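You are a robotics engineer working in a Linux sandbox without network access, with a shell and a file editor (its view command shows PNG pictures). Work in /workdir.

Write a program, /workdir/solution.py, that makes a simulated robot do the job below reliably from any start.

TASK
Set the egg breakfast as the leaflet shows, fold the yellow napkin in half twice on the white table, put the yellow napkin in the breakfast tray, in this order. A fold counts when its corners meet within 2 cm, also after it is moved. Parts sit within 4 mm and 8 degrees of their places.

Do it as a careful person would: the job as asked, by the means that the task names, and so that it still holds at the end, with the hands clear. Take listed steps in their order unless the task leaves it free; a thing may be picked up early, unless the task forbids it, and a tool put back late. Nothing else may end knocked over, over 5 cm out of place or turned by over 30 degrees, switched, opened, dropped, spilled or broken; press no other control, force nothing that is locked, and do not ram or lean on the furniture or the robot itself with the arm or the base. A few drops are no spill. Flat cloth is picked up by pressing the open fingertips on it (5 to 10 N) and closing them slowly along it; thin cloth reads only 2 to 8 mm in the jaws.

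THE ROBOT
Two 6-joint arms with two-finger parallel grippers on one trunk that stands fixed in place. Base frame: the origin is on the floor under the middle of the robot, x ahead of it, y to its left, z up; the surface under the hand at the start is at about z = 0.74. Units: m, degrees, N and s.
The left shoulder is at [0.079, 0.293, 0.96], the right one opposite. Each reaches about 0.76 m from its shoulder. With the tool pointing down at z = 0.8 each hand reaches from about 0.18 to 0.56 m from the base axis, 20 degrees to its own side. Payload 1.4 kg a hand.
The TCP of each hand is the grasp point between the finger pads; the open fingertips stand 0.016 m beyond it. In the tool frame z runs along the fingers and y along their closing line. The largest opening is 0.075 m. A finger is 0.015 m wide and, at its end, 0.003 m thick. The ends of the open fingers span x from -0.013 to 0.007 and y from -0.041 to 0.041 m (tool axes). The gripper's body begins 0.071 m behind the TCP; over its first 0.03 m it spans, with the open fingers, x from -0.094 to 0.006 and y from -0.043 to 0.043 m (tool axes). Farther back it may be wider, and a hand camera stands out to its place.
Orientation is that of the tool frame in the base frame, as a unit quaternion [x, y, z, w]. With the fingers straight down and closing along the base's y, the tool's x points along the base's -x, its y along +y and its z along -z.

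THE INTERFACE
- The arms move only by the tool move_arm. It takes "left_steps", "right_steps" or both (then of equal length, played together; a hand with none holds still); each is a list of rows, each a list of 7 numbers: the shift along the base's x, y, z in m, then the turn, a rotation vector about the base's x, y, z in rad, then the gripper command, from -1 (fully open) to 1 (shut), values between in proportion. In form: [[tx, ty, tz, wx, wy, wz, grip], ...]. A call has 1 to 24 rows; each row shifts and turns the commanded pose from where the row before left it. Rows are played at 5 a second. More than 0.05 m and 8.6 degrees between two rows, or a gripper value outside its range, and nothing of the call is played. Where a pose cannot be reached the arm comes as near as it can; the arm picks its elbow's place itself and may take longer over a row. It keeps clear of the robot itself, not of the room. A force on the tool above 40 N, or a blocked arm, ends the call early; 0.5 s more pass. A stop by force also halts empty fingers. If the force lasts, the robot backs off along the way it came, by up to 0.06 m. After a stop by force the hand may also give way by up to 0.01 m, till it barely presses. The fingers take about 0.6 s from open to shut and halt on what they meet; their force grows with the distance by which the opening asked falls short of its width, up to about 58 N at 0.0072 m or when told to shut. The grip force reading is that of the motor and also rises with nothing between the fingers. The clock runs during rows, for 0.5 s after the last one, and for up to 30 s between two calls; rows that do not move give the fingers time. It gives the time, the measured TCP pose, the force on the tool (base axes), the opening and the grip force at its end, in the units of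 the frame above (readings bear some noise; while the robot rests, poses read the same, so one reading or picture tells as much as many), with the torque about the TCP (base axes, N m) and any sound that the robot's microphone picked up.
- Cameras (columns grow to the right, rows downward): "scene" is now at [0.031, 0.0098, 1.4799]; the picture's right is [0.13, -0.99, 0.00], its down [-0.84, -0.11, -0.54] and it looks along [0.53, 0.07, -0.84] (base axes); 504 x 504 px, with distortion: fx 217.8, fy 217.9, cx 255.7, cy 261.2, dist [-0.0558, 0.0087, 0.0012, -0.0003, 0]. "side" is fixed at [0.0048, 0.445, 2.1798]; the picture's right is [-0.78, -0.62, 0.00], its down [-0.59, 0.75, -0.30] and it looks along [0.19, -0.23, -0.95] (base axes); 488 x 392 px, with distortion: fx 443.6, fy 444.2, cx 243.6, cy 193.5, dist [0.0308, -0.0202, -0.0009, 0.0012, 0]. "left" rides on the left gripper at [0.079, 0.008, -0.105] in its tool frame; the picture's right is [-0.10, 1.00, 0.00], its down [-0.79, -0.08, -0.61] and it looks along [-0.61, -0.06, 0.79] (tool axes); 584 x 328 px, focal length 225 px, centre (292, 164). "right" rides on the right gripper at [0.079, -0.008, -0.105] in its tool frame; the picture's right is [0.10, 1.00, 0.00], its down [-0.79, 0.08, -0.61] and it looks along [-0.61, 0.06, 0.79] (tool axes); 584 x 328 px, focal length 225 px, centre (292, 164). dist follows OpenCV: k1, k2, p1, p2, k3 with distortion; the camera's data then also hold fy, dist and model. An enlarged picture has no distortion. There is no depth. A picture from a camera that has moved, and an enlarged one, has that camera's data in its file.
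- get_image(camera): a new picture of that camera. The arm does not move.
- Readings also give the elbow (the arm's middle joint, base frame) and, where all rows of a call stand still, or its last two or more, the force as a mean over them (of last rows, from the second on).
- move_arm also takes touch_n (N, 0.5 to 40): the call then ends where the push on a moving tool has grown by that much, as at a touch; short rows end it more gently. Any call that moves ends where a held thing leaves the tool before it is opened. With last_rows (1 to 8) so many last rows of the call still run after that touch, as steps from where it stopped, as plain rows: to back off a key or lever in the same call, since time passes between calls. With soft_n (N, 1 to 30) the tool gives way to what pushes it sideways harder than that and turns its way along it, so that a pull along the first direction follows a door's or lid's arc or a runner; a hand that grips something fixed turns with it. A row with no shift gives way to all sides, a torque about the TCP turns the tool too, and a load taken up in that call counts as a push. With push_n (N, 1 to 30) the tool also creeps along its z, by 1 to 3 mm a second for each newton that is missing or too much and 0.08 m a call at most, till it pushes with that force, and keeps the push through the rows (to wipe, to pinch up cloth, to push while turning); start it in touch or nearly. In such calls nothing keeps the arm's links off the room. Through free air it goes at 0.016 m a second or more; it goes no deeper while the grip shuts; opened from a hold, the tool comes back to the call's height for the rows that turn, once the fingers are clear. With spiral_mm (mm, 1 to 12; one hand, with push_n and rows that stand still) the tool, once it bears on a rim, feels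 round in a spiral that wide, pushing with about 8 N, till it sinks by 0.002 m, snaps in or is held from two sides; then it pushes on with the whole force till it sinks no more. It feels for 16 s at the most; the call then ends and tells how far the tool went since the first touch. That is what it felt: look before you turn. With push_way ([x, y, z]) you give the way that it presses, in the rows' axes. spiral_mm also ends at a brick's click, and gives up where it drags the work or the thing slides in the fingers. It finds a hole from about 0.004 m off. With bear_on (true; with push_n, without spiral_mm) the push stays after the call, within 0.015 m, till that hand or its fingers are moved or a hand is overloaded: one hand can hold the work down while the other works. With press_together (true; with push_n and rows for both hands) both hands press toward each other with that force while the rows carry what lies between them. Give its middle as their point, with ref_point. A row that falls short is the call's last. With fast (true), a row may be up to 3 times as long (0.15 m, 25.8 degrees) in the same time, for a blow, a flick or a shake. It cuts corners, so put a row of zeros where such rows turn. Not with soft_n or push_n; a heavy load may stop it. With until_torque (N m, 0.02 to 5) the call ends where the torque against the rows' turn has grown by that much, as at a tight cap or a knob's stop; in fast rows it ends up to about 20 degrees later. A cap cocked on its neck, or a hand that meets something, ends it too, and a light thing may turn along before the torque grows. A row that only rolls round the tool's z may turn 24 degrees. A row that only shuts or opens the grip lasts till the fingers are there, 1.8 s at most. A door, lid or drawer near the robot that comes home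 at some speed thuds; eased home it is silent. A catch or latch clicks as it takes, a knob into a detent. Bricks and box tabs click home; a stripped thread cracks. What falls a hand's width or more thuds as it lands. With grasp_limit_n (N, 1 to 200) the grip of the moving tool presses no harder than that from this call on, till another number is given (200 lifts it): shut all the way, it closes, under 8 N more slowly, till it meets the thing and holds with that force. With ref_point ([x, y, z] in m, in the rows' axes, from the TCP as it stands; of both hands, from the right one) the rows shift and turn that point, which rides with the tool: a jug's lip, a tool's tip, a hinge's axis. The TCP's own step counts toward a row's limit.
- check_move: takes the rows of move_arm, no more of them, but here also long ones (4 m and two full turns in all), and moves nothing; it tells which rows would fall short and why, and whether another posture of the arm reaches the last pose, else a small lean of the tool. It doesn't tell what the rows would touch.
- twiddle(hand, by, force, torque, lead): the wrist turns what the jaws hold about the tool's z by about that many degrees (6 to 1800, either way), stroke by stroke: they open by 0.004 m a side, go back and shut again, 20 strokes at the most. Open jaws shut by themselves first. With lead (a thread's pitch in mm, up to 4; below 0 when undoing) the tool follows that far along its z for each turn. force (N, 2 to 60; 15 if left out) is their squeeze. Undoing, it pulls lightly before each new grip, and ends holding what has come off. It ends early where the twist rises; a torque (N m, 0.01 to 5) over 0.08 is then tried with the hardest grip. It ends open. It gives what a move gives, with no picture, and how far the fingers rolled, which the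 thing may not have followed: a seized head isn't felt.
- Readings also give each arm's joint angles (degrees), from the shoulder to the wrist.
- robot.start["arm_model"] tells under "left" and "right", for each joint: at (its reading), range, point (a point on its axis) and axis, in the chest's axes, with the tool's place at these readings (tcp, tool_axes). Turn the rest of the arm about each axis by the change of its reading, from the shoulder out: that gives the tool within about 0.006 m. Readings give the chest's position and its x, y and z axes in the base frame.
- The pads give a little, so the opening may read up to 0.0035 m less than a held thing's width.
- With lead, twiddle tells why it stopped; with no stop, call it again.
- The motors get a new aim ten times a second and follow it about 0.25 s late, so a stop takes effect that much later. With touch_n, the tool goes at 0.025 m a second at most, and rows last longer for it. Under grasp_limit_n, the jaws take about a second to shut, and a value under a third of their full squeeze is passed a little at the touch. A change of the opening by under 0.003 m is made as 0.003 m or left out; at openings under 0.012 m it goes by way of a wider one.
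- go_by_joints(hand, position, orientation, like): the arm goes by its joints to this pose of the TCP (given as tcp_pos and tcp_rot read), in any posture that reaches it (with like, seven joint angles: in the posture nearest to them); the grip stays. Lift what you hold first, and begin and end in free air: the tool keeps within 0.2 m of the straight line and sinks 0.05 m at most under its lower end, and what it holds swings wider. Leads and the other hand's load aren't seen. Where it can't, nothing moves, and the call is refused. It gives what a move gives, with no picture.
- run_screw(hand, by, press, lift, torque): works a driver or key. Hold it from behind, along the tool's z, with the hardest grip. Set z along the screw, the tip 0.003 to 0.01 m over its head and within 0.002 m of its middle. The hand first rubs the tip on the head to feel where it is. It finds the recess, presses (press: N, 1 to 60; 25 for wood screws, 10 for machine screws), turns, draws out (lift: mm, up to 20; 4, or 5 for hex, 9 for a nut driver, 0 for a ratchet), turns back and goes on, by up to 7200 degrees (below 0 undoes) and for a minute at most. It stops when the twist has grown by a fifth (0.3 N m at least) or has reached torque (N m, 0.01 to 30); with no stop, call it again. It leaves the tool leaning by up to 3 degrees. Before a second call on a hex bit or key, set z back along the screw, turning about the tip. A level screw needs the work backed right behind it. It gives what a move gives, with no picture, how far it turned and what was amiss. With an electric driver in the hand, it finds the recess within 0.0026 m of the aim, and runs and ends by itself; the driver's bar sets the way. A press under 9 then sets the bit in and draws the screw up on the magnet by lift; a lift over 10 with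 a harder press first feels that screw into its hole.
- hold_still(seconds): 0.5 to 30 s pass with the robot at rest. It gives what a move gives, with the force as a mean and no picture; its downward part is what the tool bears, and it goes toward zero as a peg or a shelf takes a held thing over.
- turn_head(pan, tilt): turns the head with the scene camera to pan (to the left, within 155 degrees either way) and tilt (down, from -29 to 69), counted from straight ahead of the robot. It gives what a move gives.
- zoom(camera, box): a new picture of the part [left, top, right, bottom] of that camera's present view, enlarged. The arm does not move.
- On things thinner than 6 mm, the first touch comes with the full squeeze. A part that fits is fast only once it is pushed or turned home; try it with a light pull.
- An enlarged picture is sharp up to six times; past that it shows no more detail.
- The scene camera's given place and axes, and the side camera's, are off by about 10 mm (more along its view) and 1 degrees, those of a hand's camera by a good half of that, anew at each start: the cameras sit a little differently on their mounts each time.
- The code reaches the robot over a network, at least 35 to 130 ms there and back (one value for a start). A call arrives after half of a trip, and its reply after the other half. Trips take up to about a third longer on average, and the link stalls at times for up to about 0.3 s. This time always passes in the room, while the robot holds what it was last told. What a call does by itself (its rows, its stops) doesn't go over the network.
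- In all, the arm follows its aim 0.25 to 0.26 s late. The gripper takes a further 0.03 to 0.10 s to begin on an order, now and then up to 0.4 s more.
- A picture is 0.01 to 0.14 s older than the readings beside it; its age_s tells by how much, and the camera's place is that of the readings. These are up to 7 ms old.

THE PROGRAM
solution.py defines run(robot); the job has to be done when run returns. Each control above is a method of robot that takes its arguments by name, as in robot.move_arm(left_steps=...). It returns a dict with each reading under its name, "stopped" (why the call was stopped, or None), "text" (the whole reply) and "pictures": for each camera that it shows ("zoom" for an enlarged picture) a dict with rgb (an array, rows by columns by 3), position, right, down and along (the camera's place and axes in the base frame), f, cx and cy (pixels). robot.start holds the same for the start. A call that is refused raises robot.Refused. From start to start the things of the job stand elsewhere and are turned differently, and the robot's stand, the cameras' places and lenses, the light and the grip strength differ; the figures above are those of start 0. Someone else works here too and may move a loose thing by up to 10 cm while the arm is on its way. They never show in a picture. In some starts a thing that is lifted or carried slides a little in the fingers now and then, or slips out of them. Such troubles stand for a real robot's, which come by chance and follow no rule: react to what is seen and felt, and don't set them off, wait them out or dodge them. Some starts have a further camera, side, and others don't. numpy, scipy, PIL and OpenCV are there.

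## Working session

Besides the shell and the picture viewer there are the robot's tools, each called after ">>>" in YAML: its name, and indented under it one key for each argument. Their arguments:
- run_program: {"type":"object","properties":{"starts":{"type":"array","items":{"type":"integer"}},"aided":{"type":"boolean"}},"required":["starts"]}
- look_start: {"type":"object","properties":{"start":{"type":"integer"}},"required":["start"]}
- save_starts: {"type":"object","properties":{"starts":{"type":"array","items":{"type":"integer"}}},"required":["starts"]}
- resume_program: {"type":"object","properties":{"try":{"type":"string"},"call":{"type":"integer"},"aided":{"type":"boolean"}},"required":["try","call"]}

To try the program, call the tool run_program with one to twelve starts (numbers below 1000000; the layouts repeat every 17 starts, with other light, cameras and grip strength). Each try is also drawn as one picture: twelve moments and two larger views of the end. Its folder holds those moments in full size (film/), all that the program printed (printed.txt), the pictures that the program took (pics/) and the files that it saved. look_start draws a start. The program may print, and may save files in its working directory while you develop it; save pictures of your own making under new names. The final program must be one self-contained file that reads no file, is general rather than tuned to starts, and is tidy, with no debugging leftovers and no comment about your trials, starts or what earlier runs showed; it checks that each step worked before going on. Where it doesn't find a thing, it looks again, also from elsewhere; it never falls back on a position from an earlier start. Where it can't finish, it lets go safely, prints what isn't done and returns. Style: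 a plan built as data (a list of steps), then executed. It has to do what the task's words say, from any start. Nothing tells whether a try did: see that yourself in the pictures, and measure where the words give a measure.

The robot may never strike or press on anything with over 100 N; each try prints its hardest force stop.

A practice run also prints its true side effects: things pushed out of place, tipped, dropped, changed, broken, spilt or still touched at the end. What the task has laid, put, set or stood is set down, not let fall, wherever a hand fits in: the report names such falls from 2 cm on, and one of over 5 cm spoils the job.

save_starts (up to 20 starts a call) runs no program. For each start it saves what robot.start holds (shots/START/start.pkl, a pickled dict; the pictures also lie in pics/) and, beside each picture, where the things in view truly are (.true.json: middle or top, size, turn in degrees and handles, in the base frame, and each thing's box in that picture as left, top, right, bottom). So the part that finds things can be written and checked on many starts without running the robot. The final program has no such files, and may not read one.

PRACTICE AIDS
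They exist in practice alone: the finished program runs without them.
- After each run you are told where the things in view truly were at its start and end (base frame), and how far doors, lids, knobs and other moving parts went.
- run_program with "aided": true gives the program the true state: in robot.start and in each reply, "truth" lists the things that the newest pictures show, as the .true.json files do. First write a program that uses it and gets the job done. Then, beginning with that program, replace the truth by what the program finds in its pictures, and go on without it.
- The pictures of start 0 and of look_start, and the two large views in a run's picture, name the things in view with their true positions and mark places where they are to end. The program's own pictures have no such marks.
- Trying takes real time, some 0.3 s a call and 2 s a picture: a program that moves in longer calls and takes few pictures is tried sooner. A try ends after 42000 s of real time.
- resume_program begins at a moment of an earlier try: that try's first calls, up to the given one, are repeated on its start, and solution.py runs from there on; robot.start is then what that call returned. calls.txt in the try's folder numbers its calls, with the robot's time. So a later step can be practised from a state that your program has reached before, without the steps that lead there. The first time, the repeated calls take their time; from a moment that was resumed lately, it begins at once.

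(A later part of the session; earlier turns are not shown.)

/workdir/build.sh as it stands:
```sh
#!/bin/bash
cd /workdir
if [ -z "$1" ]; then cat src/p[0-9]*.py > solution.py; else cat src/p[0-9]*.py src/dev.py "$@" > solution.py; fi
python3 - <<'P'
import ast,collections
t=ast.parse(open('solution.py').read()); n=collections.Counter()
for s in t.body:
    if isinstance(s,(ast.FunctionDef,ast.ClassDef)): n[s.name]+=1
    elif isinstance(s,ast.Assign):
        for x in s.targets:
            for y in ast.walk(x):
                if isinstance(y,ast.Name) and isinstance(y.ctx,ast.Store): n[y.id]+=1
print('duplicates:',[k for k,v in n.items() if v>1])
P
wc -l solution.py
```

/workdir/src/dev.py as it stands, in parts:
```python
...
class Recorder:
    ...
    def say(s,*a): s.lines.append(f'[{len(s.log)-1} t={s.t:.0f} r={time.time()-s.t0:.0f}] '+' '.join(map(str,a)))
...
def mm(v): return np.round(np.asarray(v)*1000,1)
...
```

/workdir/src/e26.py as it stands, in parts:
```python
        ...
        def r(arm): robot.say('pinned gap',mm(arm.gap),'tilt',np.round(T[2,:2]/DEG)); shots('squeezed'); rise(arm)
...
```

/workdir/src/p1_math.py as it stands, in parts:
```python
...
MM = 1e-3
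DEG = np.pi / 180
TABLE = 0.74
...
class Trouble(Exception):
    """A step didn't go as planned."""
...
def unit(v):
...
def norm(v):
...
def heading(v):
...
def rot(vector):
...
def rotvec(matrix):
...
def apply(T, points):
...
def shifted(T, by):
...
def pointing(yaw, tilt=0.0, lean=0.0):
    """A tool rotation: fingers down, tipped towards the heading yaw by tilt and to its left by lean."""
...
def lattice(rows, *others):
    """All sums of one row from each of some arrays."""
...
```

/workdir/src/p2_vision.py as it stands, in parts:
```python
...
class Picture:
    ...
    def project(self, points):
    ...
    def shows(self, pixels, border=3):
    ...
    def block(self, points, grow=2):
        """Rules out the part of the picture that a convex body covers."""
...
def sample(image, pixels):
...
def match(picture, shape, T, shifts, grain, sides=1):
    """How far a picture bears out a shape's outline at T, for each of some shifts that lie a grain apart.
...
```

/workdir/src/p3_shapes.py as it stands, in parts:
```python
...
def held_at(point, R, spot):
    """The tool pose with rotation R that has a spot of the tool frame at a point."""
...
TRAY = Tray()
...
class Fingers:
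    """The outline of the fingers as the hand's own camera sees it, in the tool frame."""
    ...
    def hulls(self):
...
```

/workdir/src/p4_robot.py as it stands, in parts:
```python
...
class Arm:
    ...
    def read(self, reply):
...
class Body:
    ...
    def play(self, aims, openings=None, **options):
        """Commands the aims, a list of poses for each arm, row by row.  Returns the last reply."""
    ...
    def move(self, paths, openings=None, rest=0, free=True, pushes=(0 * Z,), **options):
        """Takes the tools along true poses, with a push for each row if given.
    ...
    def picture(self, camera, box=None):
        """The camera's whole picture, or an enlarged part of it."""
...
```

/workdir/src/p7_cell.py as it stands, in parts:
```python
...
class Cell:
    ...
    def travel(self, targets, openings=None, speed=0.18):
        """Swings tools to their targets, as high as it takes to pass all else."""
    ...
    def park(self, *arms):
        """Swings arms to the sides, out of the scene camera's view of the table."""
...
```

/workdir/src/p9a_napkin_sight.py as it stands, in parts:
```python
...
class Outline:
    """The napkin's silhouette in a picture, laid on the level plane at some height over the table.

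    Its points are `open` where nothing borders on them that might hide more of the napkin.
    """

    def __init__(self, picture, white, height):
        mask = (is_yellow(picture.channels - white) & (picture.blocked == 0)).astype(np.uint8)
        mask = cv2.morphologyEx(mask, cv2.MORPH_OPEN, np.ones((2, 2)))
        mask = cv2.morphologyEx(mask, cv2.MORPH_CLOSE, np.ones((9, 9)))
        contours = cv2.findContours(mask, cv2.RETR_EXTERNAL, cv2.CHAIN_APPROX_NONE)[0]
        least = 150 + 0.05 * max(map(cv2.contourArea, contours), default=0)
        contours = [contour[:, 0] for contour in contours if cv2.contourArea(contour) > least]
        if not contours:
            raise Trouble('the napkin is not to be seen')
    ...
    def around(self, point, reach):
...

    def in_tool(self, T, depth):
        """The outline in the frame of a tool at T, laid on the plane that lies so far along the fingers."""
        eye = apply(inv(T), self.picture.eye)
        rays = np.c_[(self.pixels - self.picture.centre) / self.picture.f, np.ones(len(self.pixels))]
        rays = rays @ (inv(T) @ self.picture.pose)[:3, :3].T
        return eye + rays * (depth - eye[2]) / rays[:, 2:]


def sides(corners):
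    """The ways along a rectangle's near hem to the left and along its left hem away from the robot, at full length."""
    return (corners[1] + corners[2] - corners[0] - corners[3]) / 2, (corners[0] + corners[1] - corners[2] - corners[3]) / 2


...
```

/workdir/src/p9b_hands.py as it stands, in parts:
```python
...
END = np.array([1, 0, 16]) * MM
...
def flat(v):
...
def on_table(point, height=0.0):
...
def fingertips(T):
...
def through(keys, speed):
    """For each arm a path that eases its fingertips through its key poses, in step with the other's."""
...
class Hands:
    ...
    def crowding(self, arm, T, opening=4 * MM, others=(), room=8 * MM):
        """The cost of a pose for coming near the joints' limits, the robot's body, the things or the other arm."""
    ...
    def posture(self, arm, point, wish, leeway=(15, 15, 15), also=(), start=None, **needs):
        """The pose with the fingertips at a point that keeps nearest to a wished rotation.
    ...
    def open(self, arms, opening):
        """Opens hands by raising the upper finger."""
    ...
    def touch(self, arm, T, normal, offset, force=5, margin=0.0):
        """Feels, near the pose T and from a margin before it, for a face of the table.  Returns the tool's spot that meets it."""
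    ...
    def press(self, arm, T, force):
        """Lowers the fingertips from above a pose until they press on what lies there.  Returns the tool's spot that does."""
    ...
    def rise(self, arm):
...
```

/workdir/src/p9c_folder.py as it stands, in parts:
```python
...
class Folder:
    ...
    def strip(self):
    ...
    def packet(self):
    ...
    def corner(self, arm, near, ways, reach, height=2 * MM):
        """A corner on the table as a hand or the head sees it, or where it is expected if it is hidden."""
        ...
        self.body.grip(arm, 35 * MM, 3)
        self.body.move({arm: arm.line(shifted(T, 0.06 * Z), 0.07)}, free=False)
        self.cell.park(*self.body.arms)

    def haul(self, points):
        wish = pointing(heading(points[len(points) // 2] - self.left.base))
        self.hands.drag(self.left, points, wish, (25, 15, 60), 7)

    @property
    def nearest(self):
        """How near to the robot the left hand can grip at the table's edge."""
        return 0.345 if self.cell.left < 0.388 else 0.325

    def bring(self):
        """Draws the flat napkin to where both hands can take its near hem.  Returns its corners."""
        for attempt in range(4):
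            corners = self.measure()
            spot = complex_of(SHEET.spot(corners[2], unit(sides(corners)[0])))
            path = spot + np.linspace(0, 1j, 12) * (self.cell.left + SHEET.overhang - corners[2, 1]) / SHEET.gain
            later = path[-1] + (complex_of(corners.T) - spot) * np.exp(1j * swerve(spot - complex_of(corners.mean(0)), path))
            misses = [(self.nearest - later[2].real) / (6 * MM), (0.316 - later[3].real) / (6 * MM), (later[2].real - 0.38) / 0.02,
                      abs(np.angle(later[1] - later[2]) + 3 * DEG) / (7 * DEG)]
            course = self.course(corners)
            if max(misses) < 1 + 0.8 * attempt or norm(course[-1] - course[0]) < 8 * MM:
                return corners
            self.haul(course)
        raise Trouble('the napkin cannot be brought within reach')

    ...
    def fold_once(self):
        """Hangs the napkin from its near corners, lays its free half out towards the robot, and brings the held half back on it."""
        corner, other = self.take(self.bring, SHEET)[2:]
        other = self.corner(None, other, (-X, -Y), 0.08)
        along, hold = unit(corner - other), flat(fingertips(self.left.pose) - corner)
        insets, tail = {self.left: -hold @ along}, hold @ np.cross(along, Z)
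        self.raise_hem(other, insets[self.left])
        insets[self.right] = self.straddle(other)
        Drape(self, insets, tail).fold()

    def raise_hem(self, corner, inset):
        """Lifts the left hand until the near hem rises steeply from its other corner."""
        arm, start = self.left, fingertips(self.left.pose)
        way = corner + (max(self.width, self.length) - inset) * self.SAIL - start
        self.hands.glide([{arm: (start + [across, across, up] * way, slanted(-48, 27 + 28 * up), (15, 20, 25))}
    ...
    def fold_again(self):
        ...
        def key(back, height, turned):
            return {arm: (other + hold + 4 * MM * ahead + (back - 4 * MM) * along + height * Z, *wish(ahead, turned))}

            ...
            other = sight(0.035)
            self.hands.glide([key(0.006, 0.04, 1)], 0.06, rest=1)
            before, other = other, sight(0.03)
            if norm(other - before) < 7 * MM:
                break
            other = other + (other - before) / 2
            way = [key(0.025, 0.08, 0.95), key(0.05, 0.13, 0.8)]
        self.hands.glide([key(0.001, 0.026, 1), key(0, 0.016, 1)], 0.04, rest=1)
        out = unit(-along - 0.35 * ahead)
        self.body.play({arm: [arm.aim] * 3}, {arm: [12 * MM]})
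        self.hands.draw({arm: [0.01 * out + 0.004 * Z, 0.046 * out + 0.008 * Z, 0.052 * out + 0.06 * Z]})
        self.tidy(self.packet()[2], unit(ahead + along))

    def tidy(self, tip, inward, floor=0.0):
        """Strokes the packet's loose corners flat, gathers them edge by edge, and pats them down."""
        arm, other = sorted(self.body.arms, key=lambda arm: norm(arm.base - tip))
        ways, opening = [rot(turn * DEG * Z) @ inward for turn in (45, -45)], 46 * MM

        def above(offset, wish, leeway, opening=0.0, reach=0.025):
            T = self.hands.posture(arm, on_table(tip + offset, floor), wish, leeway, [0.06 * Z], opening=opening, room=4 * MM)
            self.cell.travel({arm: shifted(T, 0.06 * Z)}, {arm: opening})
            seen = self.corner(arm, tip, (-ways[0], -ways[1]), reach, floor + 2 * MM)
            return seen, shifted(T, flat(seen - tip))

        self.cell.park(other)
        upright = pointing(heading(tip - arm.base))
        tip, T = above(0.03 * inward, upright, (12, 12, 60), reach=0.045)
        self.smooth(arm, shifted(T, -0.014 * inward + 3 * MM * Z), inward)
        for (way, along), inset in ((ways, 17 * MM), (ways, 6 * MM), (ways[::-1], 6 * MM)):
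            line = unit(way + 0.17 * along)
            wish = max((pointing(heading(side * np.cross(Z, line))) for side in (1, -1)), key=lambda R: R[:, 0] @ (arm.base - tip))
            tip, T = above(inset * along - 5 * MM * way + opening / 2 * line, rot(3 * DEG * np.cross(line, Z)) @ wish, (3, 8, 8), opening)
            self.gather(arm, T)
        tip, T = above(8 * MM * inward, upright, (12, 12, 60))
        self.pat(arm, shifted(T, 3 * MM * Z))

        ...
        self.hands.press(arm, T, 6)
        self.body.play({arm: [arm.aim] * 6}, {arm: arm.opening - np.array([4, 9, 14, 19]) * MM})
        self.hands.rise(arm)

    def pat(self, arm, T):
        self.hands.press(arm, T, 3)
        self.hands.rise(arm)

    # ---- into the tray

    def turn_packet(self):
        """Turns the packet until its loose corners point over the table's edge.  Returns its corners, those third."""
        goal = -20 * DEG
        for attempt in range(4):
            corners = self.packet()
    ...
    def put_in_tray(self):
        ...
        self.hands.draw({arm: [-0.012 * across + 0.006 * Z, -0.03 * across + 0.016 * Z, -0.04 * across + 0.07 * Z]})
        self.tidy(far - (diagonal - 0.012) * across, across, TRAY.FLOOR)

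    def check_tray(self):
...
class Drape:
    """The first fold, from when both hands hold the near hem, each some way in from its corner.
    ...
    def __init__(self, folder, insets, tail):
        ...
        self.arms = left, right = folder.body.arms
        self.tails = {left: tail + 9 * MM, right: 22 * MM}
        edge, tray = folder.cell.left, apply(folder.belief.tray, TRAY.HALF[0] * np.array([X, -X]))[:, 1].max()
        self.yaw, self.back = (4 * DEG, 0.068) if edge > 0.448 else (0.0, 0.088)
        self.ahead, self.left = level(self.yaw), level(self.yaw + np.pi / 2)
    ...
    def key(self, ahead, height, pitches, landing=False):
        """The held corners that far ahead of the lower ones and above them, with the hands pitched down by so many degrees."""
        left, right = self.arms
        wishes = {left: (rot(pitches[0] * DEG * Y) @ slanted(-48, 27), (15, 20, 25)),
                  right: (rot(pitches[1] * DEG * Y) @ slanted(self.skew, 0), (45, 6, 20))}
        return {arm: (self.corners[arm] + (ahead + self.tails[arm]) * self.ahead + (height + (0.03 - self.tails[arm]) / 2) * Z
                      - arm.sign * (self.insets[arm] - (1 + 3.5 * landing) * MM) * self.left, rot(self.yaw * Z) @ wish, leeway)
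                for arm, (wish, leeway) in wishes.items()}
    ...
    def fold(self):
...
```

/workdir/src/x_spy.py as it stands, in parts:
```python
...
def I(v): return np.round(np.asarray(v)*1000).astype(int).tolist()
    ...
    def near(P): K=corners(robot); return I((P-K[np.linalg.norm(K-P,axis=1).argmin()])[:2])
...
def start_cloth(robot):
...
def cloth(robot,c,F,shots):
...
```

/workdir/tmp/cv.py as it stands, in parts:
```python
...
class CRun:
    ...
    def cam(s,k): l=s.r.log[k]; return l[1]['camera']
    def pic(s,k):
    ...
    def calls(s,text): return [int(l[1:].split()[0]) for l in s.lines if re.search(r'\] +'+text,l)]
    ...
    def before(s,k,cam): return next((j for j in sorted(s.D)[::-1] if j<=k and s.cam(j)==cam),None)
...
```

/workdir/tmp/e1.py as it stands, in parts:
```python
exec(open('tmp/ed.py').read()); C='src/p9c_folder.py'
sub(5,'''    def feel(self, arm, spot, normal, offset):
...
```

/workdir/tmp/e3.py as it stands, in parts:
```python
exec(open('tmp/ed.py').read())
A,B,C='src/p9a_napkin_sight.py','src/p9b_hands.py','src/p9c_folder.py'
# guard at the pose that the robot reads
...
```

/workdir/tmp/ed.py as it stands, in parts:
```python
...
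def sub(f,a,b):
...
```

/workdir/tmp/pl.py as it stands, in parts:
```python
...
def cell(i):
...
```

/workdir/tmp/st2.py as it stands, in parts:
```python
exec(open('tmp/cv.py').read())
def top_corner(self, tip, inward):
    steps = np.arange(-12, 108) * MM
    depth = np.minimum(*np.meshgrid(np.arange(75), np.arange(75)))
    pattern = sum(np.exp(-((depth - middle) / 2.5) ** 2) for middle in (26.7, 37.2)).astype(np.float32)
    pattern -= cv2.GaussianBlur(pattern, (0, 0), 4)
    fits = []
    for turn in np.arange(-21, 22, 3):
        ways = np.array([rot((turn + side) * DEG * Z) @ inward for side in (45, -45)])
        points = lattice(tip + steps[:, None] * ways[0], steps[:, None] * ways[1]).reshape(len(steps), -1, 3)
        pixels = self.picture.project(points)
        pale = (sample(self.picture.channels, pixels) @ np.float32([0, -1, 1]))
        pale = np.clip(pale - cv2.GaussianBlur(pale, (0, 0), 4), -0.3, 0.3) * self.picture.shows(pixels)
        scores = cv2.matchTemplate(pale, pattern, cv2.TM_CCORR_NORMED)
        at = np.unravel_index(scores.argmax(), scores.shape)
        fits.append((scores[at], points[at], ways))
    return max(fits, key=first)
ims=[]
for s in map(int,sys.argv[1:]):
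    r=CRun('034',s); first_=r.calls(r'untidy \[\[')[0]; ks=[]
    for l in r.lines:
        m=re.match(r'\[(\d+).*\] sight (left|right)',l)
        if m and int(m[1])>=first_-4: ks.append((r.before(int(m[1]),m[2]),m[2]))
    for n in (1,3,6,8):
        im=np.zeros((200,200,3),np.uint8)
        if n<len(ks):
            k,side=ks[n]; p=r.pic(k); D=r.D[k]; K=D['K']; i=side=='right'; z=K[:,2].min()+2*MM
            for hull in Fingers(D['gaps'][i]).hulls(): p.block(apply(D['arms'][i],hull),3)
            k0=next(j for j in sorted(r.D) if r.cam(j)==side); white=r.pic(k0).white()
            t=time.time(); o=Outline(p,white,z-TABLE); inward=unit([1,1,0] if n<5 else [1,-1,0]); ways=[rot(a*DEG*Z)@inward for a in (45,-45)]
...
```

View /workdir/tmp/m.png

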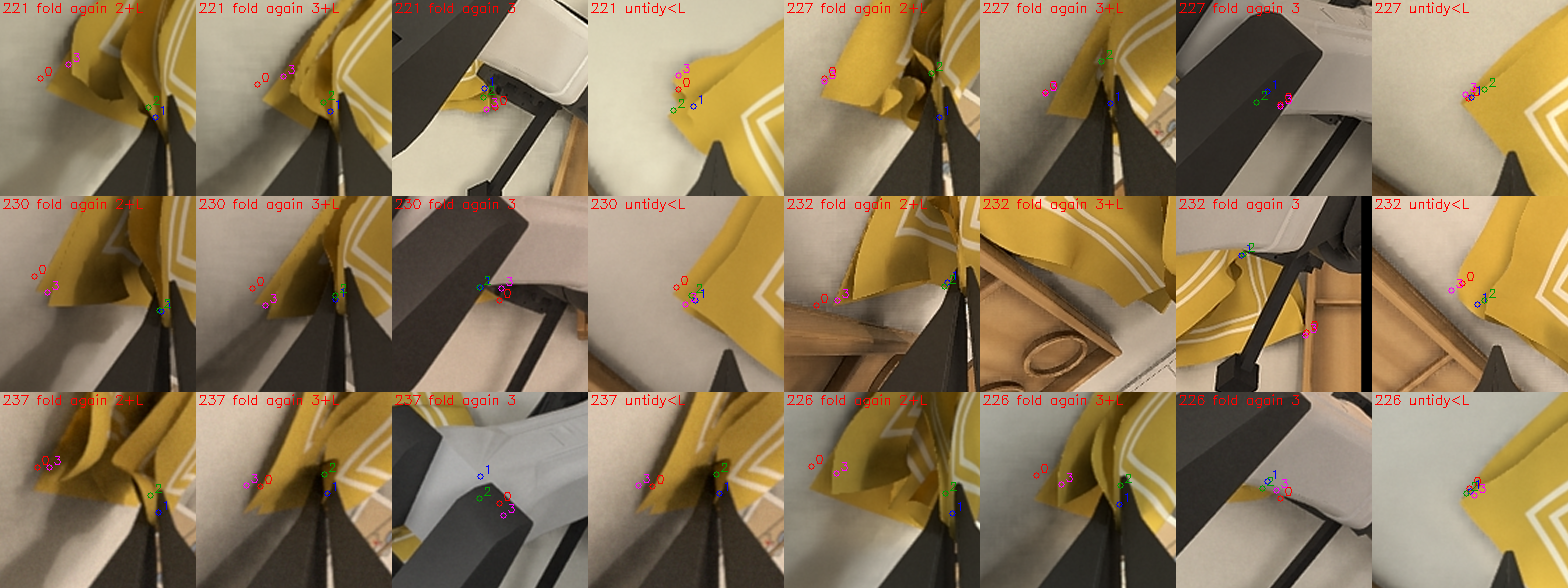

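```bash
cd /workdir; cat > tmp/st3.py <<'E'
exec(open('tmp/cv.py').read())
def top_corner(self, tip, inward, size=75, split=False):
    steps = np.arange(-14, size+33) * MM
    depth = np.minimum(*np.meshgrid(np.arange(size), np.arange(size)))
    pattern = sum(np.exp(-((depth - middle) / 2.5) ** 2) for middle in (26.7, 37.2)).astype(np.float32)
    pattern -= cv2.GaussianBlur(pattern, (0, 0), 4)
    fits = []
    for turn,shear in itertools.product(np.arange(-24, 25, 4),(-8,0,8) if split else (0,)):
        ways = np.array([rot((turn + side) * DEG * Z) @ inward for side in (45+shear/2, -45-shear/2)])
        points = lattice(tip + steps[:, None] * ways[0], steps[:, None] * ways[1]).reshape(len(steps), -1, 3)
        pixels = self.picture.project(points)
        pale = (sample(self.picture.channels, pixels) @ np.float32([0, -1, 1]))
        pale = np.clip(pale - cv2.GaussianBlur(pale, (0, 0), 4), -0.3, 0.3) * self.picture.shows(pixels)
        scores = cv2.matchTemplate(pale[18:,18:], pattern[18:,18:], cv2.TM_CCORR_NORMED)
        at = np.unravel_index(scores.argmax(), scores.shape)
        fits.append((scores[at], points[at], ways))
    return max(fits, key=first)
import itertools
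V=[(75,False),(60,False),(52,False),(75,True),(60,True)]; E=[]
for run in ('033','034'):
  for d in sorted(glob.glob(f'runs/{run}_start*')):
    s=int(d[-3:]); r=CRun(run,s); c=r.calls(r'untidy \[\[')
    if not c: continue
    ks=[]
    for l in r.lines:
        m=re.match(r'\[(\d+).*\] sight (left|right)',l)
        if m and int(m[1])>=c[0]-4: ks.append((r.before(int(m[1]),m[2]),m[2]))
    for n in (0,1,2):
      with suppress(Trouble,IndexError):
        k,side=ks[n]; p=r.pic(k); D=r.D[k]; K=D['K']; i=side=='right'; z=TABLE+3*MM
        for hull in Fingers(D['gaps'][i]).hulls(): p.block(apply(D['arms'][i],hull),3)
        white=r.pic(next(j for j in sorted(r.D) if r.cam(j)==side)).white()
        o=Outline(p,white,z-TABLE); inward=unit([1,1,0]); ways=[rot(a*DEG*Z)@inward for a in (45,-45)]
        tip=o.corner(K.mean(0),(-ways[0],-ways[1]),.04); row=[]
        for v in V:
            t=time.time(); sc,P,W=top_corner(o,tip,inward,*v); t=time.time()-t; near=o.points[o.around(tip,.06)]-P; e=[]
            for w,a in (W,W[::-1]):
                tt=near@a; e.append((-near@w-.15*np.maximum(tt,0))[tt<.025].max(initial=-.02)*1e3)
            row.append([sc,*e])
        tr=[((K[1]-K)@w).max()*1e3 for w in ways]; E.append((n,row,tr,(K[1,2]-TABLE)*1e3))
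        if n==1: print(run,s,'true %3.0f %3.0f z %2.0f |'%(*tr,E[-1][3]),' | '.join('%.2f %3.0f %3.0f'%tuple(x) for x in row))
print(t)
for n in (0,1,2):
    A=np.array([e[1] for e in E if e[0]==n]); T=np.array([e[2] for e in E if e[0]==n]); d=np.maximum(A[:,:,1:],0)-T[:,None]
    print(n,len(A),'mean',d.mean((0,2)).round(1),'sd',d.std((0,2)).round(1),'max',d.max((0,2)).round(),'min',d.min((0,2)).round())
E
python3 tmp/st3.py 2>&1 | tail -32
```

```text
033 204 true   4   0 z  1 | 0.84   2  -1 | 0.90   2  -1 | 0.93   1  -1 | 0.88  -3  -5 | 0.90   2  -1
033 205 true   6  16 z  0 | 0.89   4   7 | 0.91   3   5 | 0.91   3   5 | 0.89   4   7 | 0.91   3   5
033 206 true   0   6 z  7 | 0.69  -7   2 | 0.62  -9   4 | 0.59  -9   4 | 0.71  -2   7 | 0.72  -3   9
033 207 true   2  15 z  4 | 0.89  -1  12 | 0.92  -2  12 | 0.92  -2  12 | 0.89  -1  12 | 0.92  -2  12
033 208 true   5  15 z  6 | 0.87   4  17 | 0.88   4  17 | 0.87   1  18 | 0.87   4  17 | 0.88   5  22
033 209 true   2  10 z  4 | 0.81   0   5 | 0.81   0   5 | 0.81   0   5 | 0.81   0   5 | 0.81   0   5
033 210 true   0   0 z  1 | 0.84  -1  -4 | 0.81  -1  -4 | 0.81  -3  -0 | 0.84  -1  -4 | 0.91  -0   3
033 213 true   9   0 z 10 | 0.90   4   0 | 0.89   4   1 | 0.89   4   1 | 0.90   4   0 | 0.92   8   4
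033 214 true  11   4 z  4 | 0.83   4   3 | 0.85   4   3 | 0.87   3   3 | 0.83   4   3 | 0.85   4   3
033 217 true   2  15 z  1 | 0.84  -3  14 | 0.87  -0  12 | 0.87  -0  12 | 0.84  -3  14 | 0.87  -0  12
033 218 true   0   3 z  2 | 0.84  -1   5 | 0.87  -4   5 | 0.90  -4   5 | 0.84  -1   5 | 0.87  -4   5
033 220 true   0   9 z  7 | 0.80  -2  10 | 0.89  -5  10 | 0.91  -5   9 | 0.85  -7   4 | 0.89  -5  10
034 221 true  12  14 z 11 | 0.78   7   9 | 0.79   7  10 | 0.78   9   8 | 0.82  11  14 | 0.87  13  12
034 223 true   7   9 z  0 | 0.82  -4   4 | 0.81  -3   5 | 0.80  -3   5 | 0.90   3   9 | 0.90   3   9
034 225 true   2   5 z  3 | 0.86  -6   6 | 0.90  -5   7 | 0.92  -5   7 | 0.88  -1  12 | 0.93  -1  11
034 226 true   4   0 z  1 | 0.92  -1   2 | 0.95  -1   2 | 0.95  -1   2 | 0.92  -1   2 | 0.95  -1   2
034 227 true   6   0 z  4 | 0.90   2  -0 | 0.92   2  -0 | 0.92   2  -0 | 0.90   2  -0 | 0.92   2  -0
034 230 true  13   7 z 15 | 0.78   5   8 | 0.84   5   8 | 0.89   6   9 | 0.85   9  12 | 0.91   9  12
034 231 true   6   8 z  6 | 0.84  -3  12 | 0.84  -1  12 | 0.84  -2  12 | 0.84  -3  12 | 0.91   2  17
034 232 true  15  11 z 15 | 0.70   2  13 | 0.73   2  14 | 0.74   2  15 | 0.84   2  21 | 0.86   5  18
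034 234 true   4  13 z  3 | 0.87   0   9 | 0.91  -2  11 | 0.92  -2  11 | 0.87   0   9 | 0.91  -2  11
034 235 true   3   8 z  6 | 0.84  -1   6 | 0.85  -1   7 | 0.87  -1   7 | 0.89   3  12 | 0.94   3  12
034 236 true  10   5 z  6 | 0.88   2   5 | 0.92   1   8 | 0.92   1   8 | 0.88   2   5 | 0.92   1   8
034 237 true  11  31 z  8 | 0.62  -2  -5 | 0.70  -2  -5 | 0.72  -2  -5 | 0.64  -6  -7 | 0.70  -2  -5
0.06936883926391602
0 24 mean [-3.1 -3.6 -3.5 -1.1 -0.9] sd [8.4 6.2 6.2 6.4 6.7] max [30.  7.  5.  8. 10.] min [-35. -35. -35. -35. -35.]
1 24 mean [-3.2 -3.  -3.1 -2.3 -1.6] sd [5.4 5.6 5.6 6.  6.1] max [ 4.  4.  4. 10.  9.] min [-31. -31. -31. -31. -31.]
2 24 mean [-2.2 -3.4 -3.5 -1.9 -1.7] sd [9.  6.4 6.3 6.7 6.4] max [32.  8.  5.  9.  9.] min [-35. -35. -35. -35. -35.]
```

```bash
cd /workdir; cp -r src tmp/src_bak_ctx23; cat tmp/ed.py; cat > tmp/edit1.py <<'E'
exec(open('tmp/ed.py').read())
A='src/p9a_napkin_sight.py'; C='src/p9c_folder.py'
sub(A,'''    def in_tool(self, T, depth):''','''    def top_corner(self, tip, inward):
        """The top layer's corner near a tip of the outline, and the ways along its hems, both told by its stripes."""
        steps, depth, fits = np.arange(-14, 93) * MM, np.minimum(*np.meshgrid(np.arange(60), np.arange(60))), []
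        pattern = detail(sum(np.exp(-((depth - middle) / 2.5) ** 2) for middle in self.STRIPES))
        for turn in np.arange(-24, 25, 4):
            ways = np.array([rot((turn + side) * DEG * Z) @ inward for side in (45, -45)])
            points = lattice(tip + steps[:, None] * ways[0], steps[:, None] * ways[1]).reshape(len(steps), -1, 3)
            pixels = self.picture.project(points)
            pale = np.clip(detail(sample(self.picture.channels, pixels) @ [0, -1, 1]), -0.3, 0.3) * self.picture.shows(pixels)
            scores = cv2.matchTemplate(pale[18:, 18:], pattern[18:, 18:], cv2.TM_CCORR_NORMED)
            fits.append((scores.max(), points[np.unravel_index(scores.argmax(), scores.shape)], ways))
        score, corner, ways = max(fits, key=first)
        if score < 0.55:
            raise Trouble("the napkin's stripes are not to be seen")
        return corner, ways

    def shortfalls(self, tip, inward):
        """For both hems at a corner: how far the top layer falls short of the rest, a spot on their edge, and the way in from it."""
        corner, ways = self.top_corner(tip, inward)
        offsets, found = self.points[self.open & self.around(tip, 0.05)] - corner, []
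        for way, along in (ways, ways[::-1]):
            out, on = -offsets @ way, offsets @ along
            lack = (out - 0.15 * np.maximum(on, 0))[on < 0.025].max(initial=0)
            place = max(on[out > 0.6 * lack].min(initial=0.025), 0) + 7 * MM
            found.append((lack, corner + place * along - out[np.abs(on - place) < 3 * MM].max(initial=0) * way, way))
        return found

    def in_tool(self, T, depth):''')
sub(A,'''might hide more of the napkin.
    """
''','''might hide more of the napkin.
    """
    STRIPES = 26.7, 37.2  # mm from the hems
''')
sub(A,'''def sides(corners):''','''def detail(image):
    image = image.astype(np.float32)
    return image - cv2.GaussianBlur(image, (0, 0), 4)


def sides(corners):''')
s=open(C).read(); a=s.index('    def tidy(self'); b=s.index('    # ---- into the tray')
s=s[:a].rstrip()+'\n\n'+s[b:]
s=s.replace('''        self.tidy(self.packet()[2], unit(ahead + along))
''','''        Corner(self, self.packet()[2], unit(ahead + along)).tidy()
''')
s=s.replace('''        self.tidy(far - (diagonal - 0.012) * across, across, TRAY.FLOOR)
''','''        Corner(self, far - (diagonal - 0.012) * across, across, TRAY.FLOOR).tidy(11 * MM)
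''')
s=s.replace('''        Drape(self, insets, tail).fold()
''','''        Drape(self, insets, tail).fold()
        corners = self.strip()
        left, ahead = map(unit, sides(corners))
        Corner(self, corners[2], unit(ahead - left)).tidy()
        Corner(self, corners[3], unit(ahead + left)).tidy()
''')
s=s.replace("other + hold + 4 * MM * ahead + (back - 4 * MM) * along","other + hold + (back - 2 * MM) * along")
s=s.replace('''        out = unit(-along - 0.35 * ahead)
''','''        room = np.clip((other[1] - self.tray_side - 0.01) / 0.04, 0, 1)
        out = unit(-room * along - (1 - 0.65 * room) * ahead)
''')
s=s.replace('''    def bring(self):''','''    @property
    def tray_side(self):
        """How far to the left the tray reaches."""
        return apply(self.belief.tray, TRAY.HALF[0] * np.array([X, -X]))[:, 1].max()

    def bring(self):''')
s=s.replace('''        edge, tray = folder.cell.left, apply(folder.belief.tray, TRAY.HALF[0] * np.array([X, -X]))[:, 1].max()
''','''        edge, tray = folder.cell.left, folder.tray_side
''')
s=s.replace('''        self.tails = {left: tail + 9 * MM, right: 22 * MM}
''','''        self.tails, self.short = {left: tail + 9 * MM, right: 22 * MM}, {left: 3 * MM, right: 8 * MM}
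''')
s=s.replace('''        """The held corners that far ahead of the lower ones and above them, with the hands pitched down by so many degrees."""
''','''        """The held corners that far ahead of the lower ones and above them, with the hands pitched down by so many degrees.

        They stay a little short, since a top layer can be drawn on later, but not pushed back.
        """
''')
s=s.replace("(ahead + self.tails[arm]) * self.ahead + (height + (0.03 - self.tails[arm]) / 2) * Z\n                      - arm.sign","(ahead + self.tails[arm] + self.short[arm]) * self.ahead\n                      + (height + (0.03 - self.tails[arm]) / 2) * Z\n                      - arm.sign")
s+='''

class Corner:
    """Loose corners of the folded napkin that lie on one another, on a floor at some height, and the hand that evens them."""

    def __init__(self, folder, tip, inward, floor=0.0):
        self.folder, self.hands, self.cell = folder, folder.hands, folder.cell
        self.tip, self.inward, self.floor = on_table(tip, floor), inward, floor
        self.arm, self.other = sorted(folder.body.arms, key=lambda arm: norm(arm.base - tip))

    def tidy(self, allowed=6 * MM):
        """Strokes the layers flat, and draws the top one on for as long as it falls short of the others by more than is allowed."""
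        self.cell.park(self.other)
        with suppress(Trouble):
            self.smooth()
            for _ in range(4):
                shortfalls = self.shortfalls()
                hem = int(shortfalls[1][0] > shortfalls[0][0])
                if shortfalls[hem][0] < allowed:
                    break
                self.draw_on(hem, *shortfalls[hem])

    def look(self, reach=0.025):
        outline = self.folder.outline(self.arm, self.floor + 2 * MM)
        self.tip = outline.corner(self.tip, [rot(turn * DEG * Z) @ -self.inward for turn in (45, -45)], reach)
        return outline

    def shortfalls(self):
        return self.look().shortfalls(self.tip, self.inward)

    def hover(self, point, wish, leeway, opening=0.0):
        """Brings the hand over a point, and returns its pose there on the floor."""
        arm, needs = self.arm, dict(opening=opening, room=4 * MM)
        T = self.hands.posture(arm, on_table(point, self.floor), wish, leeway, [0.06 * Z], **needs)
        if self.hands.crowding(arm, T, **needs) > 4 or norm(rotvec(wish.T @ T[:3, :3]) / np.radians(leeway)) > 2.5:
            raise Trouble("the napkin's corner is out of reach")
        self.cell.travel({arm: shifted(T, 0.06 * Z)}, {arm: opening})
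        return T

    def smooth(self):
        """Strokes the layers flat, from within."""
        arm = self.arm
        T = self.hover(self.tip + 0.03 * self.inward, pointing(heading(self.tip - arm.base)), (12, 12, 60))
        self.look(0.045)
        T = held_at(self.tip + 0.016 * self.inward + MM * Z, T[:3, :3], END)
        self.folder.body.move(through({arm: [arm.target, shifted(T, 0.035 * self.inward + 0.03 * Z), shifted(T, 0.012 * Z)]}, 0.06), free=False)
        try:
            self.hands.touch(arm, T, Z, fingertips(T)[2], 3)
        finally:
            self.hands.rise(arm)

    def draw_on(self, hem, lack, spot, way):
        """Draws the top layer towards a hem with one fingertip, while the other pins the layers that show there."""
        arm, opening = self.arm, min(lack, 0.02) + self.SPAN
        wish = max((pointing(heading(side * np.cross(Z, way))) for side in (1, -1)), key=lambda R: R[:, 0] @ (arm.base - spot))
        T = self.hover(spot + (opening / 2 + 4.5 * MM) * way, rot(3 * DEG * np.cross(way, Z)) @ wish, (3, 8, 8), opening)
        again, seen, _ = self.shortfalls()[hem]
        if again > lack / 2:
            try:
                self.hands.press(arm, shifted(T, flat(seen - spot)), 6)
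                self.folder.body.play({arm: [arm.aim] * 6}, {arm: np.linspace(opening, opening - min(again, lack, 0.018) - 3 * MM, 4)[1:]})
            finally:
                self.hands.rise(arm)
'''
s=s.replace('''and the hand that evens them."""
''','''and the hand that evens them."""
    SPAN = 28 * MM
''')
open(C,'w').write(s)
E
python3 tmp/edit1.py; sed -n 1,274p src/p4_robot.py | grep -n "def play" -A42; grep -n "def rise" -A3 src/p9b_hands.py
```

```text
import glob
P={int(f[5]):f for f in glob.glob('src/p[0-9]_*.py')}
def sub(f,a,b):
    f=P.get(f,f); s=open(f).read(); assert s.count(a)==1,(f,a,s.count(a)); open(f,'w').write(s.replace(a,b))
200:    def play(self, aims, openings=None, **options):
201-        """Commands the aims, a list of poses for each arm, row by row.  Returns the last reply."""
202-        rows = {arm: [] for arm in aims}
203-        for k in range(max(map(len, aims.values()))):
204-            steps = {}
205-            for arm, path in aims.items():
206-                aim = path[min(k, len(path) - 1)]
207-                steps[arm], arm.aim = motion(aim @ inv(arm.aim), arm.aim[:3, 3]), aim
208-                if openings and arm in openings:
209-                    arm.opening = openings[arm][min(k, len(openings[arm]) - 1)]
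210-            parts = 1 + int(max(max(norm(s[:3]) / 0.049, norm(s[3:]) / (8.4 * DEG)) for s in steps.values()))
211-            for arm, step in steps.items():
212-                rows[arm] += [[*(step / parts).tolist(), grip_command(arm.opening)]] * parts
213-        count = len(next(iter(rows.values())))
214-        size = int(np.ceil(count / np.ceil(count / 24)))
215-        for k in range(0, count, size):
216-            reply = self.call('move_arm', **{arm.side + '_steps': r[k:k + size] for arm, r in rows.items()}, **options)
217-            short = "robot's body" in reply['text']
218-            if reply['stopped'] or short:
219-                break
220-        if reply['stopped'] or short:
221-            for arm in aims:
222-                arm.lose_track()
223-        if short:
224-            raise Trouble('an arm came too near the robot itself')
225-        return reply
226-
227-    def move(self, paths, openings=None, rest=0, free=True, pushes=(0 * Z,), **options):
228-        """Takes the tools along true poses, with a push for each row if given.
229-
230-        Only a move through free air teaches the joints' lags.
231-        """
232-        before = {arm: arm.q for arm in paths}
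233-        for arm, path in paths.items():
234-            if arm.margin(path[-1]) < -1.5 * DEG:
235-                raise Trouble(f'the {arm.side} arm cannot reach there')
236-        aims = {arm: [arm.aim_at(T, pushes[min(k, len(pushes) - 1)]) for k, T in enumerate(path + path[-1:] * rest)]
237-                for arm, path in paths.items()}
238-        reply = self.play(aims, openings, **options)
239-        if reply['stopped'] and free:
240-            raise Trouble('a move was stopped: ' + str(reply['stopped']))
241-        for arm in paths:
242-            if free:
139:    def rise(self, arm):
140-        self.body.move({arm: arm.line(shifted(arm.pose, 0.06 * Z), 0.06, arm.pose)}, free=False)
141-
142-    def stroke(self, arm, keys, force):
```

```bash
cd /workdir; cat > tmp/edit2.py <<'E'
exec(open('tmp/ed.py').read())
C='src/p9c_folder.py'
sub(C,'''        if again > lack / 2:
            try:
                self.hands.press(arm, shifted(T, flat(seen - spot)), 6)
                self.folder.body.play({arm: [arm.aim] * 6}, {arm: np.linspace(opening, opening - min(again, lack, 0.018) - 3 * MM, 4)[1:]})
''','''        if again > lack / 2:
            travel = min((lack + again) / 2, 0.018) + 3 * MM
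            openings = np.linspace(opening, opening - travel, 1 + round(travel / 0.005))[1:]
            try:
                self.hands.press(arm, shifted(T, flat(seen - spot)), 6)
                self.folder.body.play({arm: [arm.aim] * (len(openings) + 3)}, {arm: openings})
''')
E
python3 tmp/edit2.py; cat > src/e27.py <<'E'
@recorded
def run(robot):
    c,F,shots=start_cloth(robot); rng=np.random.default_rng(int(abs(robot.start['left_tcp_pos'][1])*1e4))
    tidy,smooth,short,draw,hover=Corner.tidy,Corner.smooth,Corner.shortfalls,Corner.draw_on,Corner.hover
    def stack(s):
        K=corners(robot); ws=[rot(a*DEG*Z)@s.inward for a in (45,-45)]; order=[i for i in (0,3,2,1) if norm(flat(K[i]-s.tip))<.07]
        if order==[2,1]: order=[1,2]
        P=K[order]; return 'K%s u %s v %s z %s max %d'%(''.join(map(str,order)),*(I((P-s.tip0)@w) for w in ws),I(P[:,2]-TABLE-s.floor),max([0]+I([norm(a-b) for a,b in itertools.combinations(P,2)])))
    def guard(f,name):
        def h(s,*a,**k):
            try: return f(s,*a,**k)
            except Trouble as e: robot.say('TROUBLE',name,e); raise
        return h
    def ti(s,*a):
        s.tip0=s.tip; s.SPAN=rng.choice([22,28,36])*MM; robot.say('TIDY',s.arm.side,'span',I(s.SPAN),stack(s)); tidy(s,*a); robot.say('TIDIED',stack(s))
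    def sh(s): r=short(s); robot.say('  short',I([x[0] for x in r]),stack(s)); return r
    def dr(s,hem,lack,spot,way):
        H=F.hands; rise,press=H.rise,H.press
        def p(arm,T,f):
            r=press(arm,T,f); c.belief.look(arm); robot.say('  pressed',hem,'gap',mm(arm.gap),'off',I((fingertips(arm.pose)-fingertips(T))@way),'z',I(fingertips(arm.pose)[2]-TABLE),stack(s)); return r
        def r(arm): c.belief.look(arm); robot.say('  squeezed gap',mm(arm.gap),stack(s)); rise(arm)
        H.rise,H.press=r,p
        try: draw(s,hem,lack,spot,way)
        finally: H.rise,H.press=rise,press
    Corner.tidy,Corner.shortfalls,Corner.draw_on,Corner.smooth=ti,guard(sh,'short'),guard(dr,'draw'),guard(smooth,'smooth')
    cloth(robot,c,F,shots)
E
./build.sh src/x_spy.py src/e27.py; cat tmp/fakec.py
```

```text
duplicates: []
2863 solution.py
# dry run of the cloth code: ideal kinematics, a rigid napkin
import sys,os,re
src=open('tmp/fakep.py').read().replace("src/x_parts.py').read());","src/x_parts.py').read()); exec(open('src/x_spy.py').read());")
exec(src[:src.index('for i in map(int')])
WIDTH[0]=.002
def find_tray(s):
    s.belief.put_tray(true_pose(s.body.robot.truth['breakfast tray'][0])); s.backdrop.pose=pose(s.belief.tray[:3,3]+.177*X); s.whites['scene']=np.zeros(3)
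Cell.find_tray=find_tray; Cell.calibrate=lambda *a:3
def setK(s,K): s.body.robot.truth['yellow napkin'][0]['own_corners']=np.array(K).tolist()
class O: picture=None
Folder.survey=lambda s,h=0,yaw=0:(s.cell.park(*s.body.arms),(O,s.Q.copy()))[1]
Folder.corner=lambda s,arm,near,*a:s.Q[3] if near[2]<1 and norm(s.Q[3]-near)<.05 and sys._getframe(2).f_code.co_name in('fold_once','straddle') else near
jut=Folder.jutting
def jutting(s,near,along,bite):
    try: jut(s,near,along,bite)
    except Trouble as e:
        if 'seen' not in str(e): raise
    return s.Q[2].copy()
def outline(*a): raise Trouble('not seen')
Folder.jutting=jutting; Folder.outline=outline; Folder.check_tray=lambda s:None
def table_edge(p,w,start,way,along): top=ROBOT[0].truth['white table'][0]['top']; return top[1]+.708 if way[1] else .35-top[0]
ROBOT=[0]; init=Folder.__init__
def __init__(s,c): init(s,c); s.Q=on_table(corners(c.body.robot)); s.hands.F=s; ROBOT[0]=c.body.robot
Folder.__init__=__init__
Hands.touch=lambda s,arm,T,n,o,*a:(s.body.move({arm:arm.line(against(T,arm.opening,n,o))}),leading(arm.pose,arm.opening,n))[1]
Belief.feel=lambda *a:None
st=Hands.stroke
def stroke(s,arm,keys,force):
    opening=len(keys)==7 and norm(s.F.Q[1]-s.F.Q[2])<.3; r=st(s,arm,keys,force); Q=s.F.Q; P=np.array([fingertips(T) for T in through({arm:keys},.03)[arm]]); p=fingertips(keys[0])
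    w=swerve(complex_of(p-Q.mean(0)),complex_of(P.T))*(norm(Q[1]-Q[2])>.3)+(sum(rotvec(b@inv(a))[2] for a,b in zip(keys,keys[1:])) if opening else 0)
    s.F.Q=(Q-p)@rot(w*Z).T+P[-1]; setK(s,s.F.Q); return r
Hands.stroke=stroke
rel=Drape.release
def release(s):
    rel(s); a,b=(s.corners[k] for k in s.arms); s.folder.Q=np.array([b+.175*s.ahead,a+.175*s.ahead,a,b])
Drape.release=release
pk=Folder.packet
def packet(s):
    Q=s.Q
    if norm(Q[2]-Q[3])>.3: s.Q=np.array([(Q[0]+Q[1])/2,(Q[2]+Q[3])/2,Q[3],Q[0]])
    return pk(s)
Folder.packet=packet
Thing0=Thing
for i in map(int,sys.argv[2:]):
    t=time.time(); f=Fake(i); os.chdir('tmp'); run(f); os.chdir('..'); L=open('tmp/log.txt').read().split('\n')
    print('==',i,round(time.time()-t),'s'); print('\n'.join(l[:200] for l in L if not re.search(r'\]     [a-zA-Z]|survey|corner|calib|sight|felt',l) or os.environ.get('ALL')))
```

```bash
cd /workdir; python3 - <<'E'
s=open('tmp/fakec.py').read()
s=s.replace("Thing0=Thing\n","""Corner.look=lambda s,*a:None
def shortfalls(s):
    s.n=getattr(s,'n',0)+1; ws=[rot(a*DEG*Z)@s.inward for a in (45,-45)]
    return [(l,s.tip+.007*ws[1-k],ws[k]) for k,l in enumerate((.015*(s.n<3),.012*(s.n<5)))]
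Corner.shortfalls=shortfalls
Thing0=Thing
""")
open('tmp/fakec.py','w').write(s)
E
(python3 tmp/fakec.py src/e27.py 0 4 14 2 9 > tmp/o1.txt 2>&1; grep -E "==|J[0-9]|TROUBLE|ENDED|Error|TIDY" tmp/o1.txt | cut -c1-110); grep -c pressed tmp/o1.txt
```

```text
== 0 30 s
[83 t=135 r=17] TIDY left span 22 K2 u [-14] v [-51] z [0] max 0
[101 t=162 r=18] TIDY left span 28 K u [] v [] z [] max 0
[158 t=252 r=23] TIDY left span 36 K3 u [0] v [0] z [0] max 0
[214 t=347 r=29] TIDY left span 28 K u [] v [] z [] max 0
== 4 24 s
[82 t=136 r=13] TIDY left span 36 K2 u [-15] v [-51] z [0] max 0
[100 t=164 r=13] TIDY left span 22 K u [] v [] z [] max 0
[156 t=251 r=18] TIDY left span 28 K3 u [0] v [0] z [0] max 0
[212 t=348 r=23] TIDY left span 28 K u [] v [] z [] max 0
== 14 22 s
[65 t=102 r=10] TIDY left span 36 K2 u [-16] v [-52] z [0] max 0
[83 t=129 r=10] TIDY left span 28 K u [] v [] z [] max 0
[140 t=217 r=16] TIDY left span 28 K3 u [0] v [0] z [0] max 0
[196 t=314 r=19] TIDY left span 28 K u [] v [] z [] max 0
== 2 24 s
[81 t=133 r=11] TIDY left span 22 K2 u [-10] v [-44] z [0] max 0
[99 t=162 r=12] TIDY left span 36 K3 u [46] v [-45] z [0] max 0
[157 t=252 r=18] TIDY left span 28 K3 u [0] v [0] z [0] max 0
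[214 t=350 r=22] TIDY right span 28 K u [] v [] z [] max 0
== 9 16 s
[57 t=87 r=8] TIDY left span 36 K2 u [1] v [-49] z [0] max 0
[75 t=115 r=9] TIDY left span 36 K u [] v [] z [] max 0
[133 t=204 r=12] TIDY left span 22 K3 u [0] v [0] z [0] max 0
[190 t=301 r=15] TIDY right span 36 K u [] v [] z [] max 0
40
```

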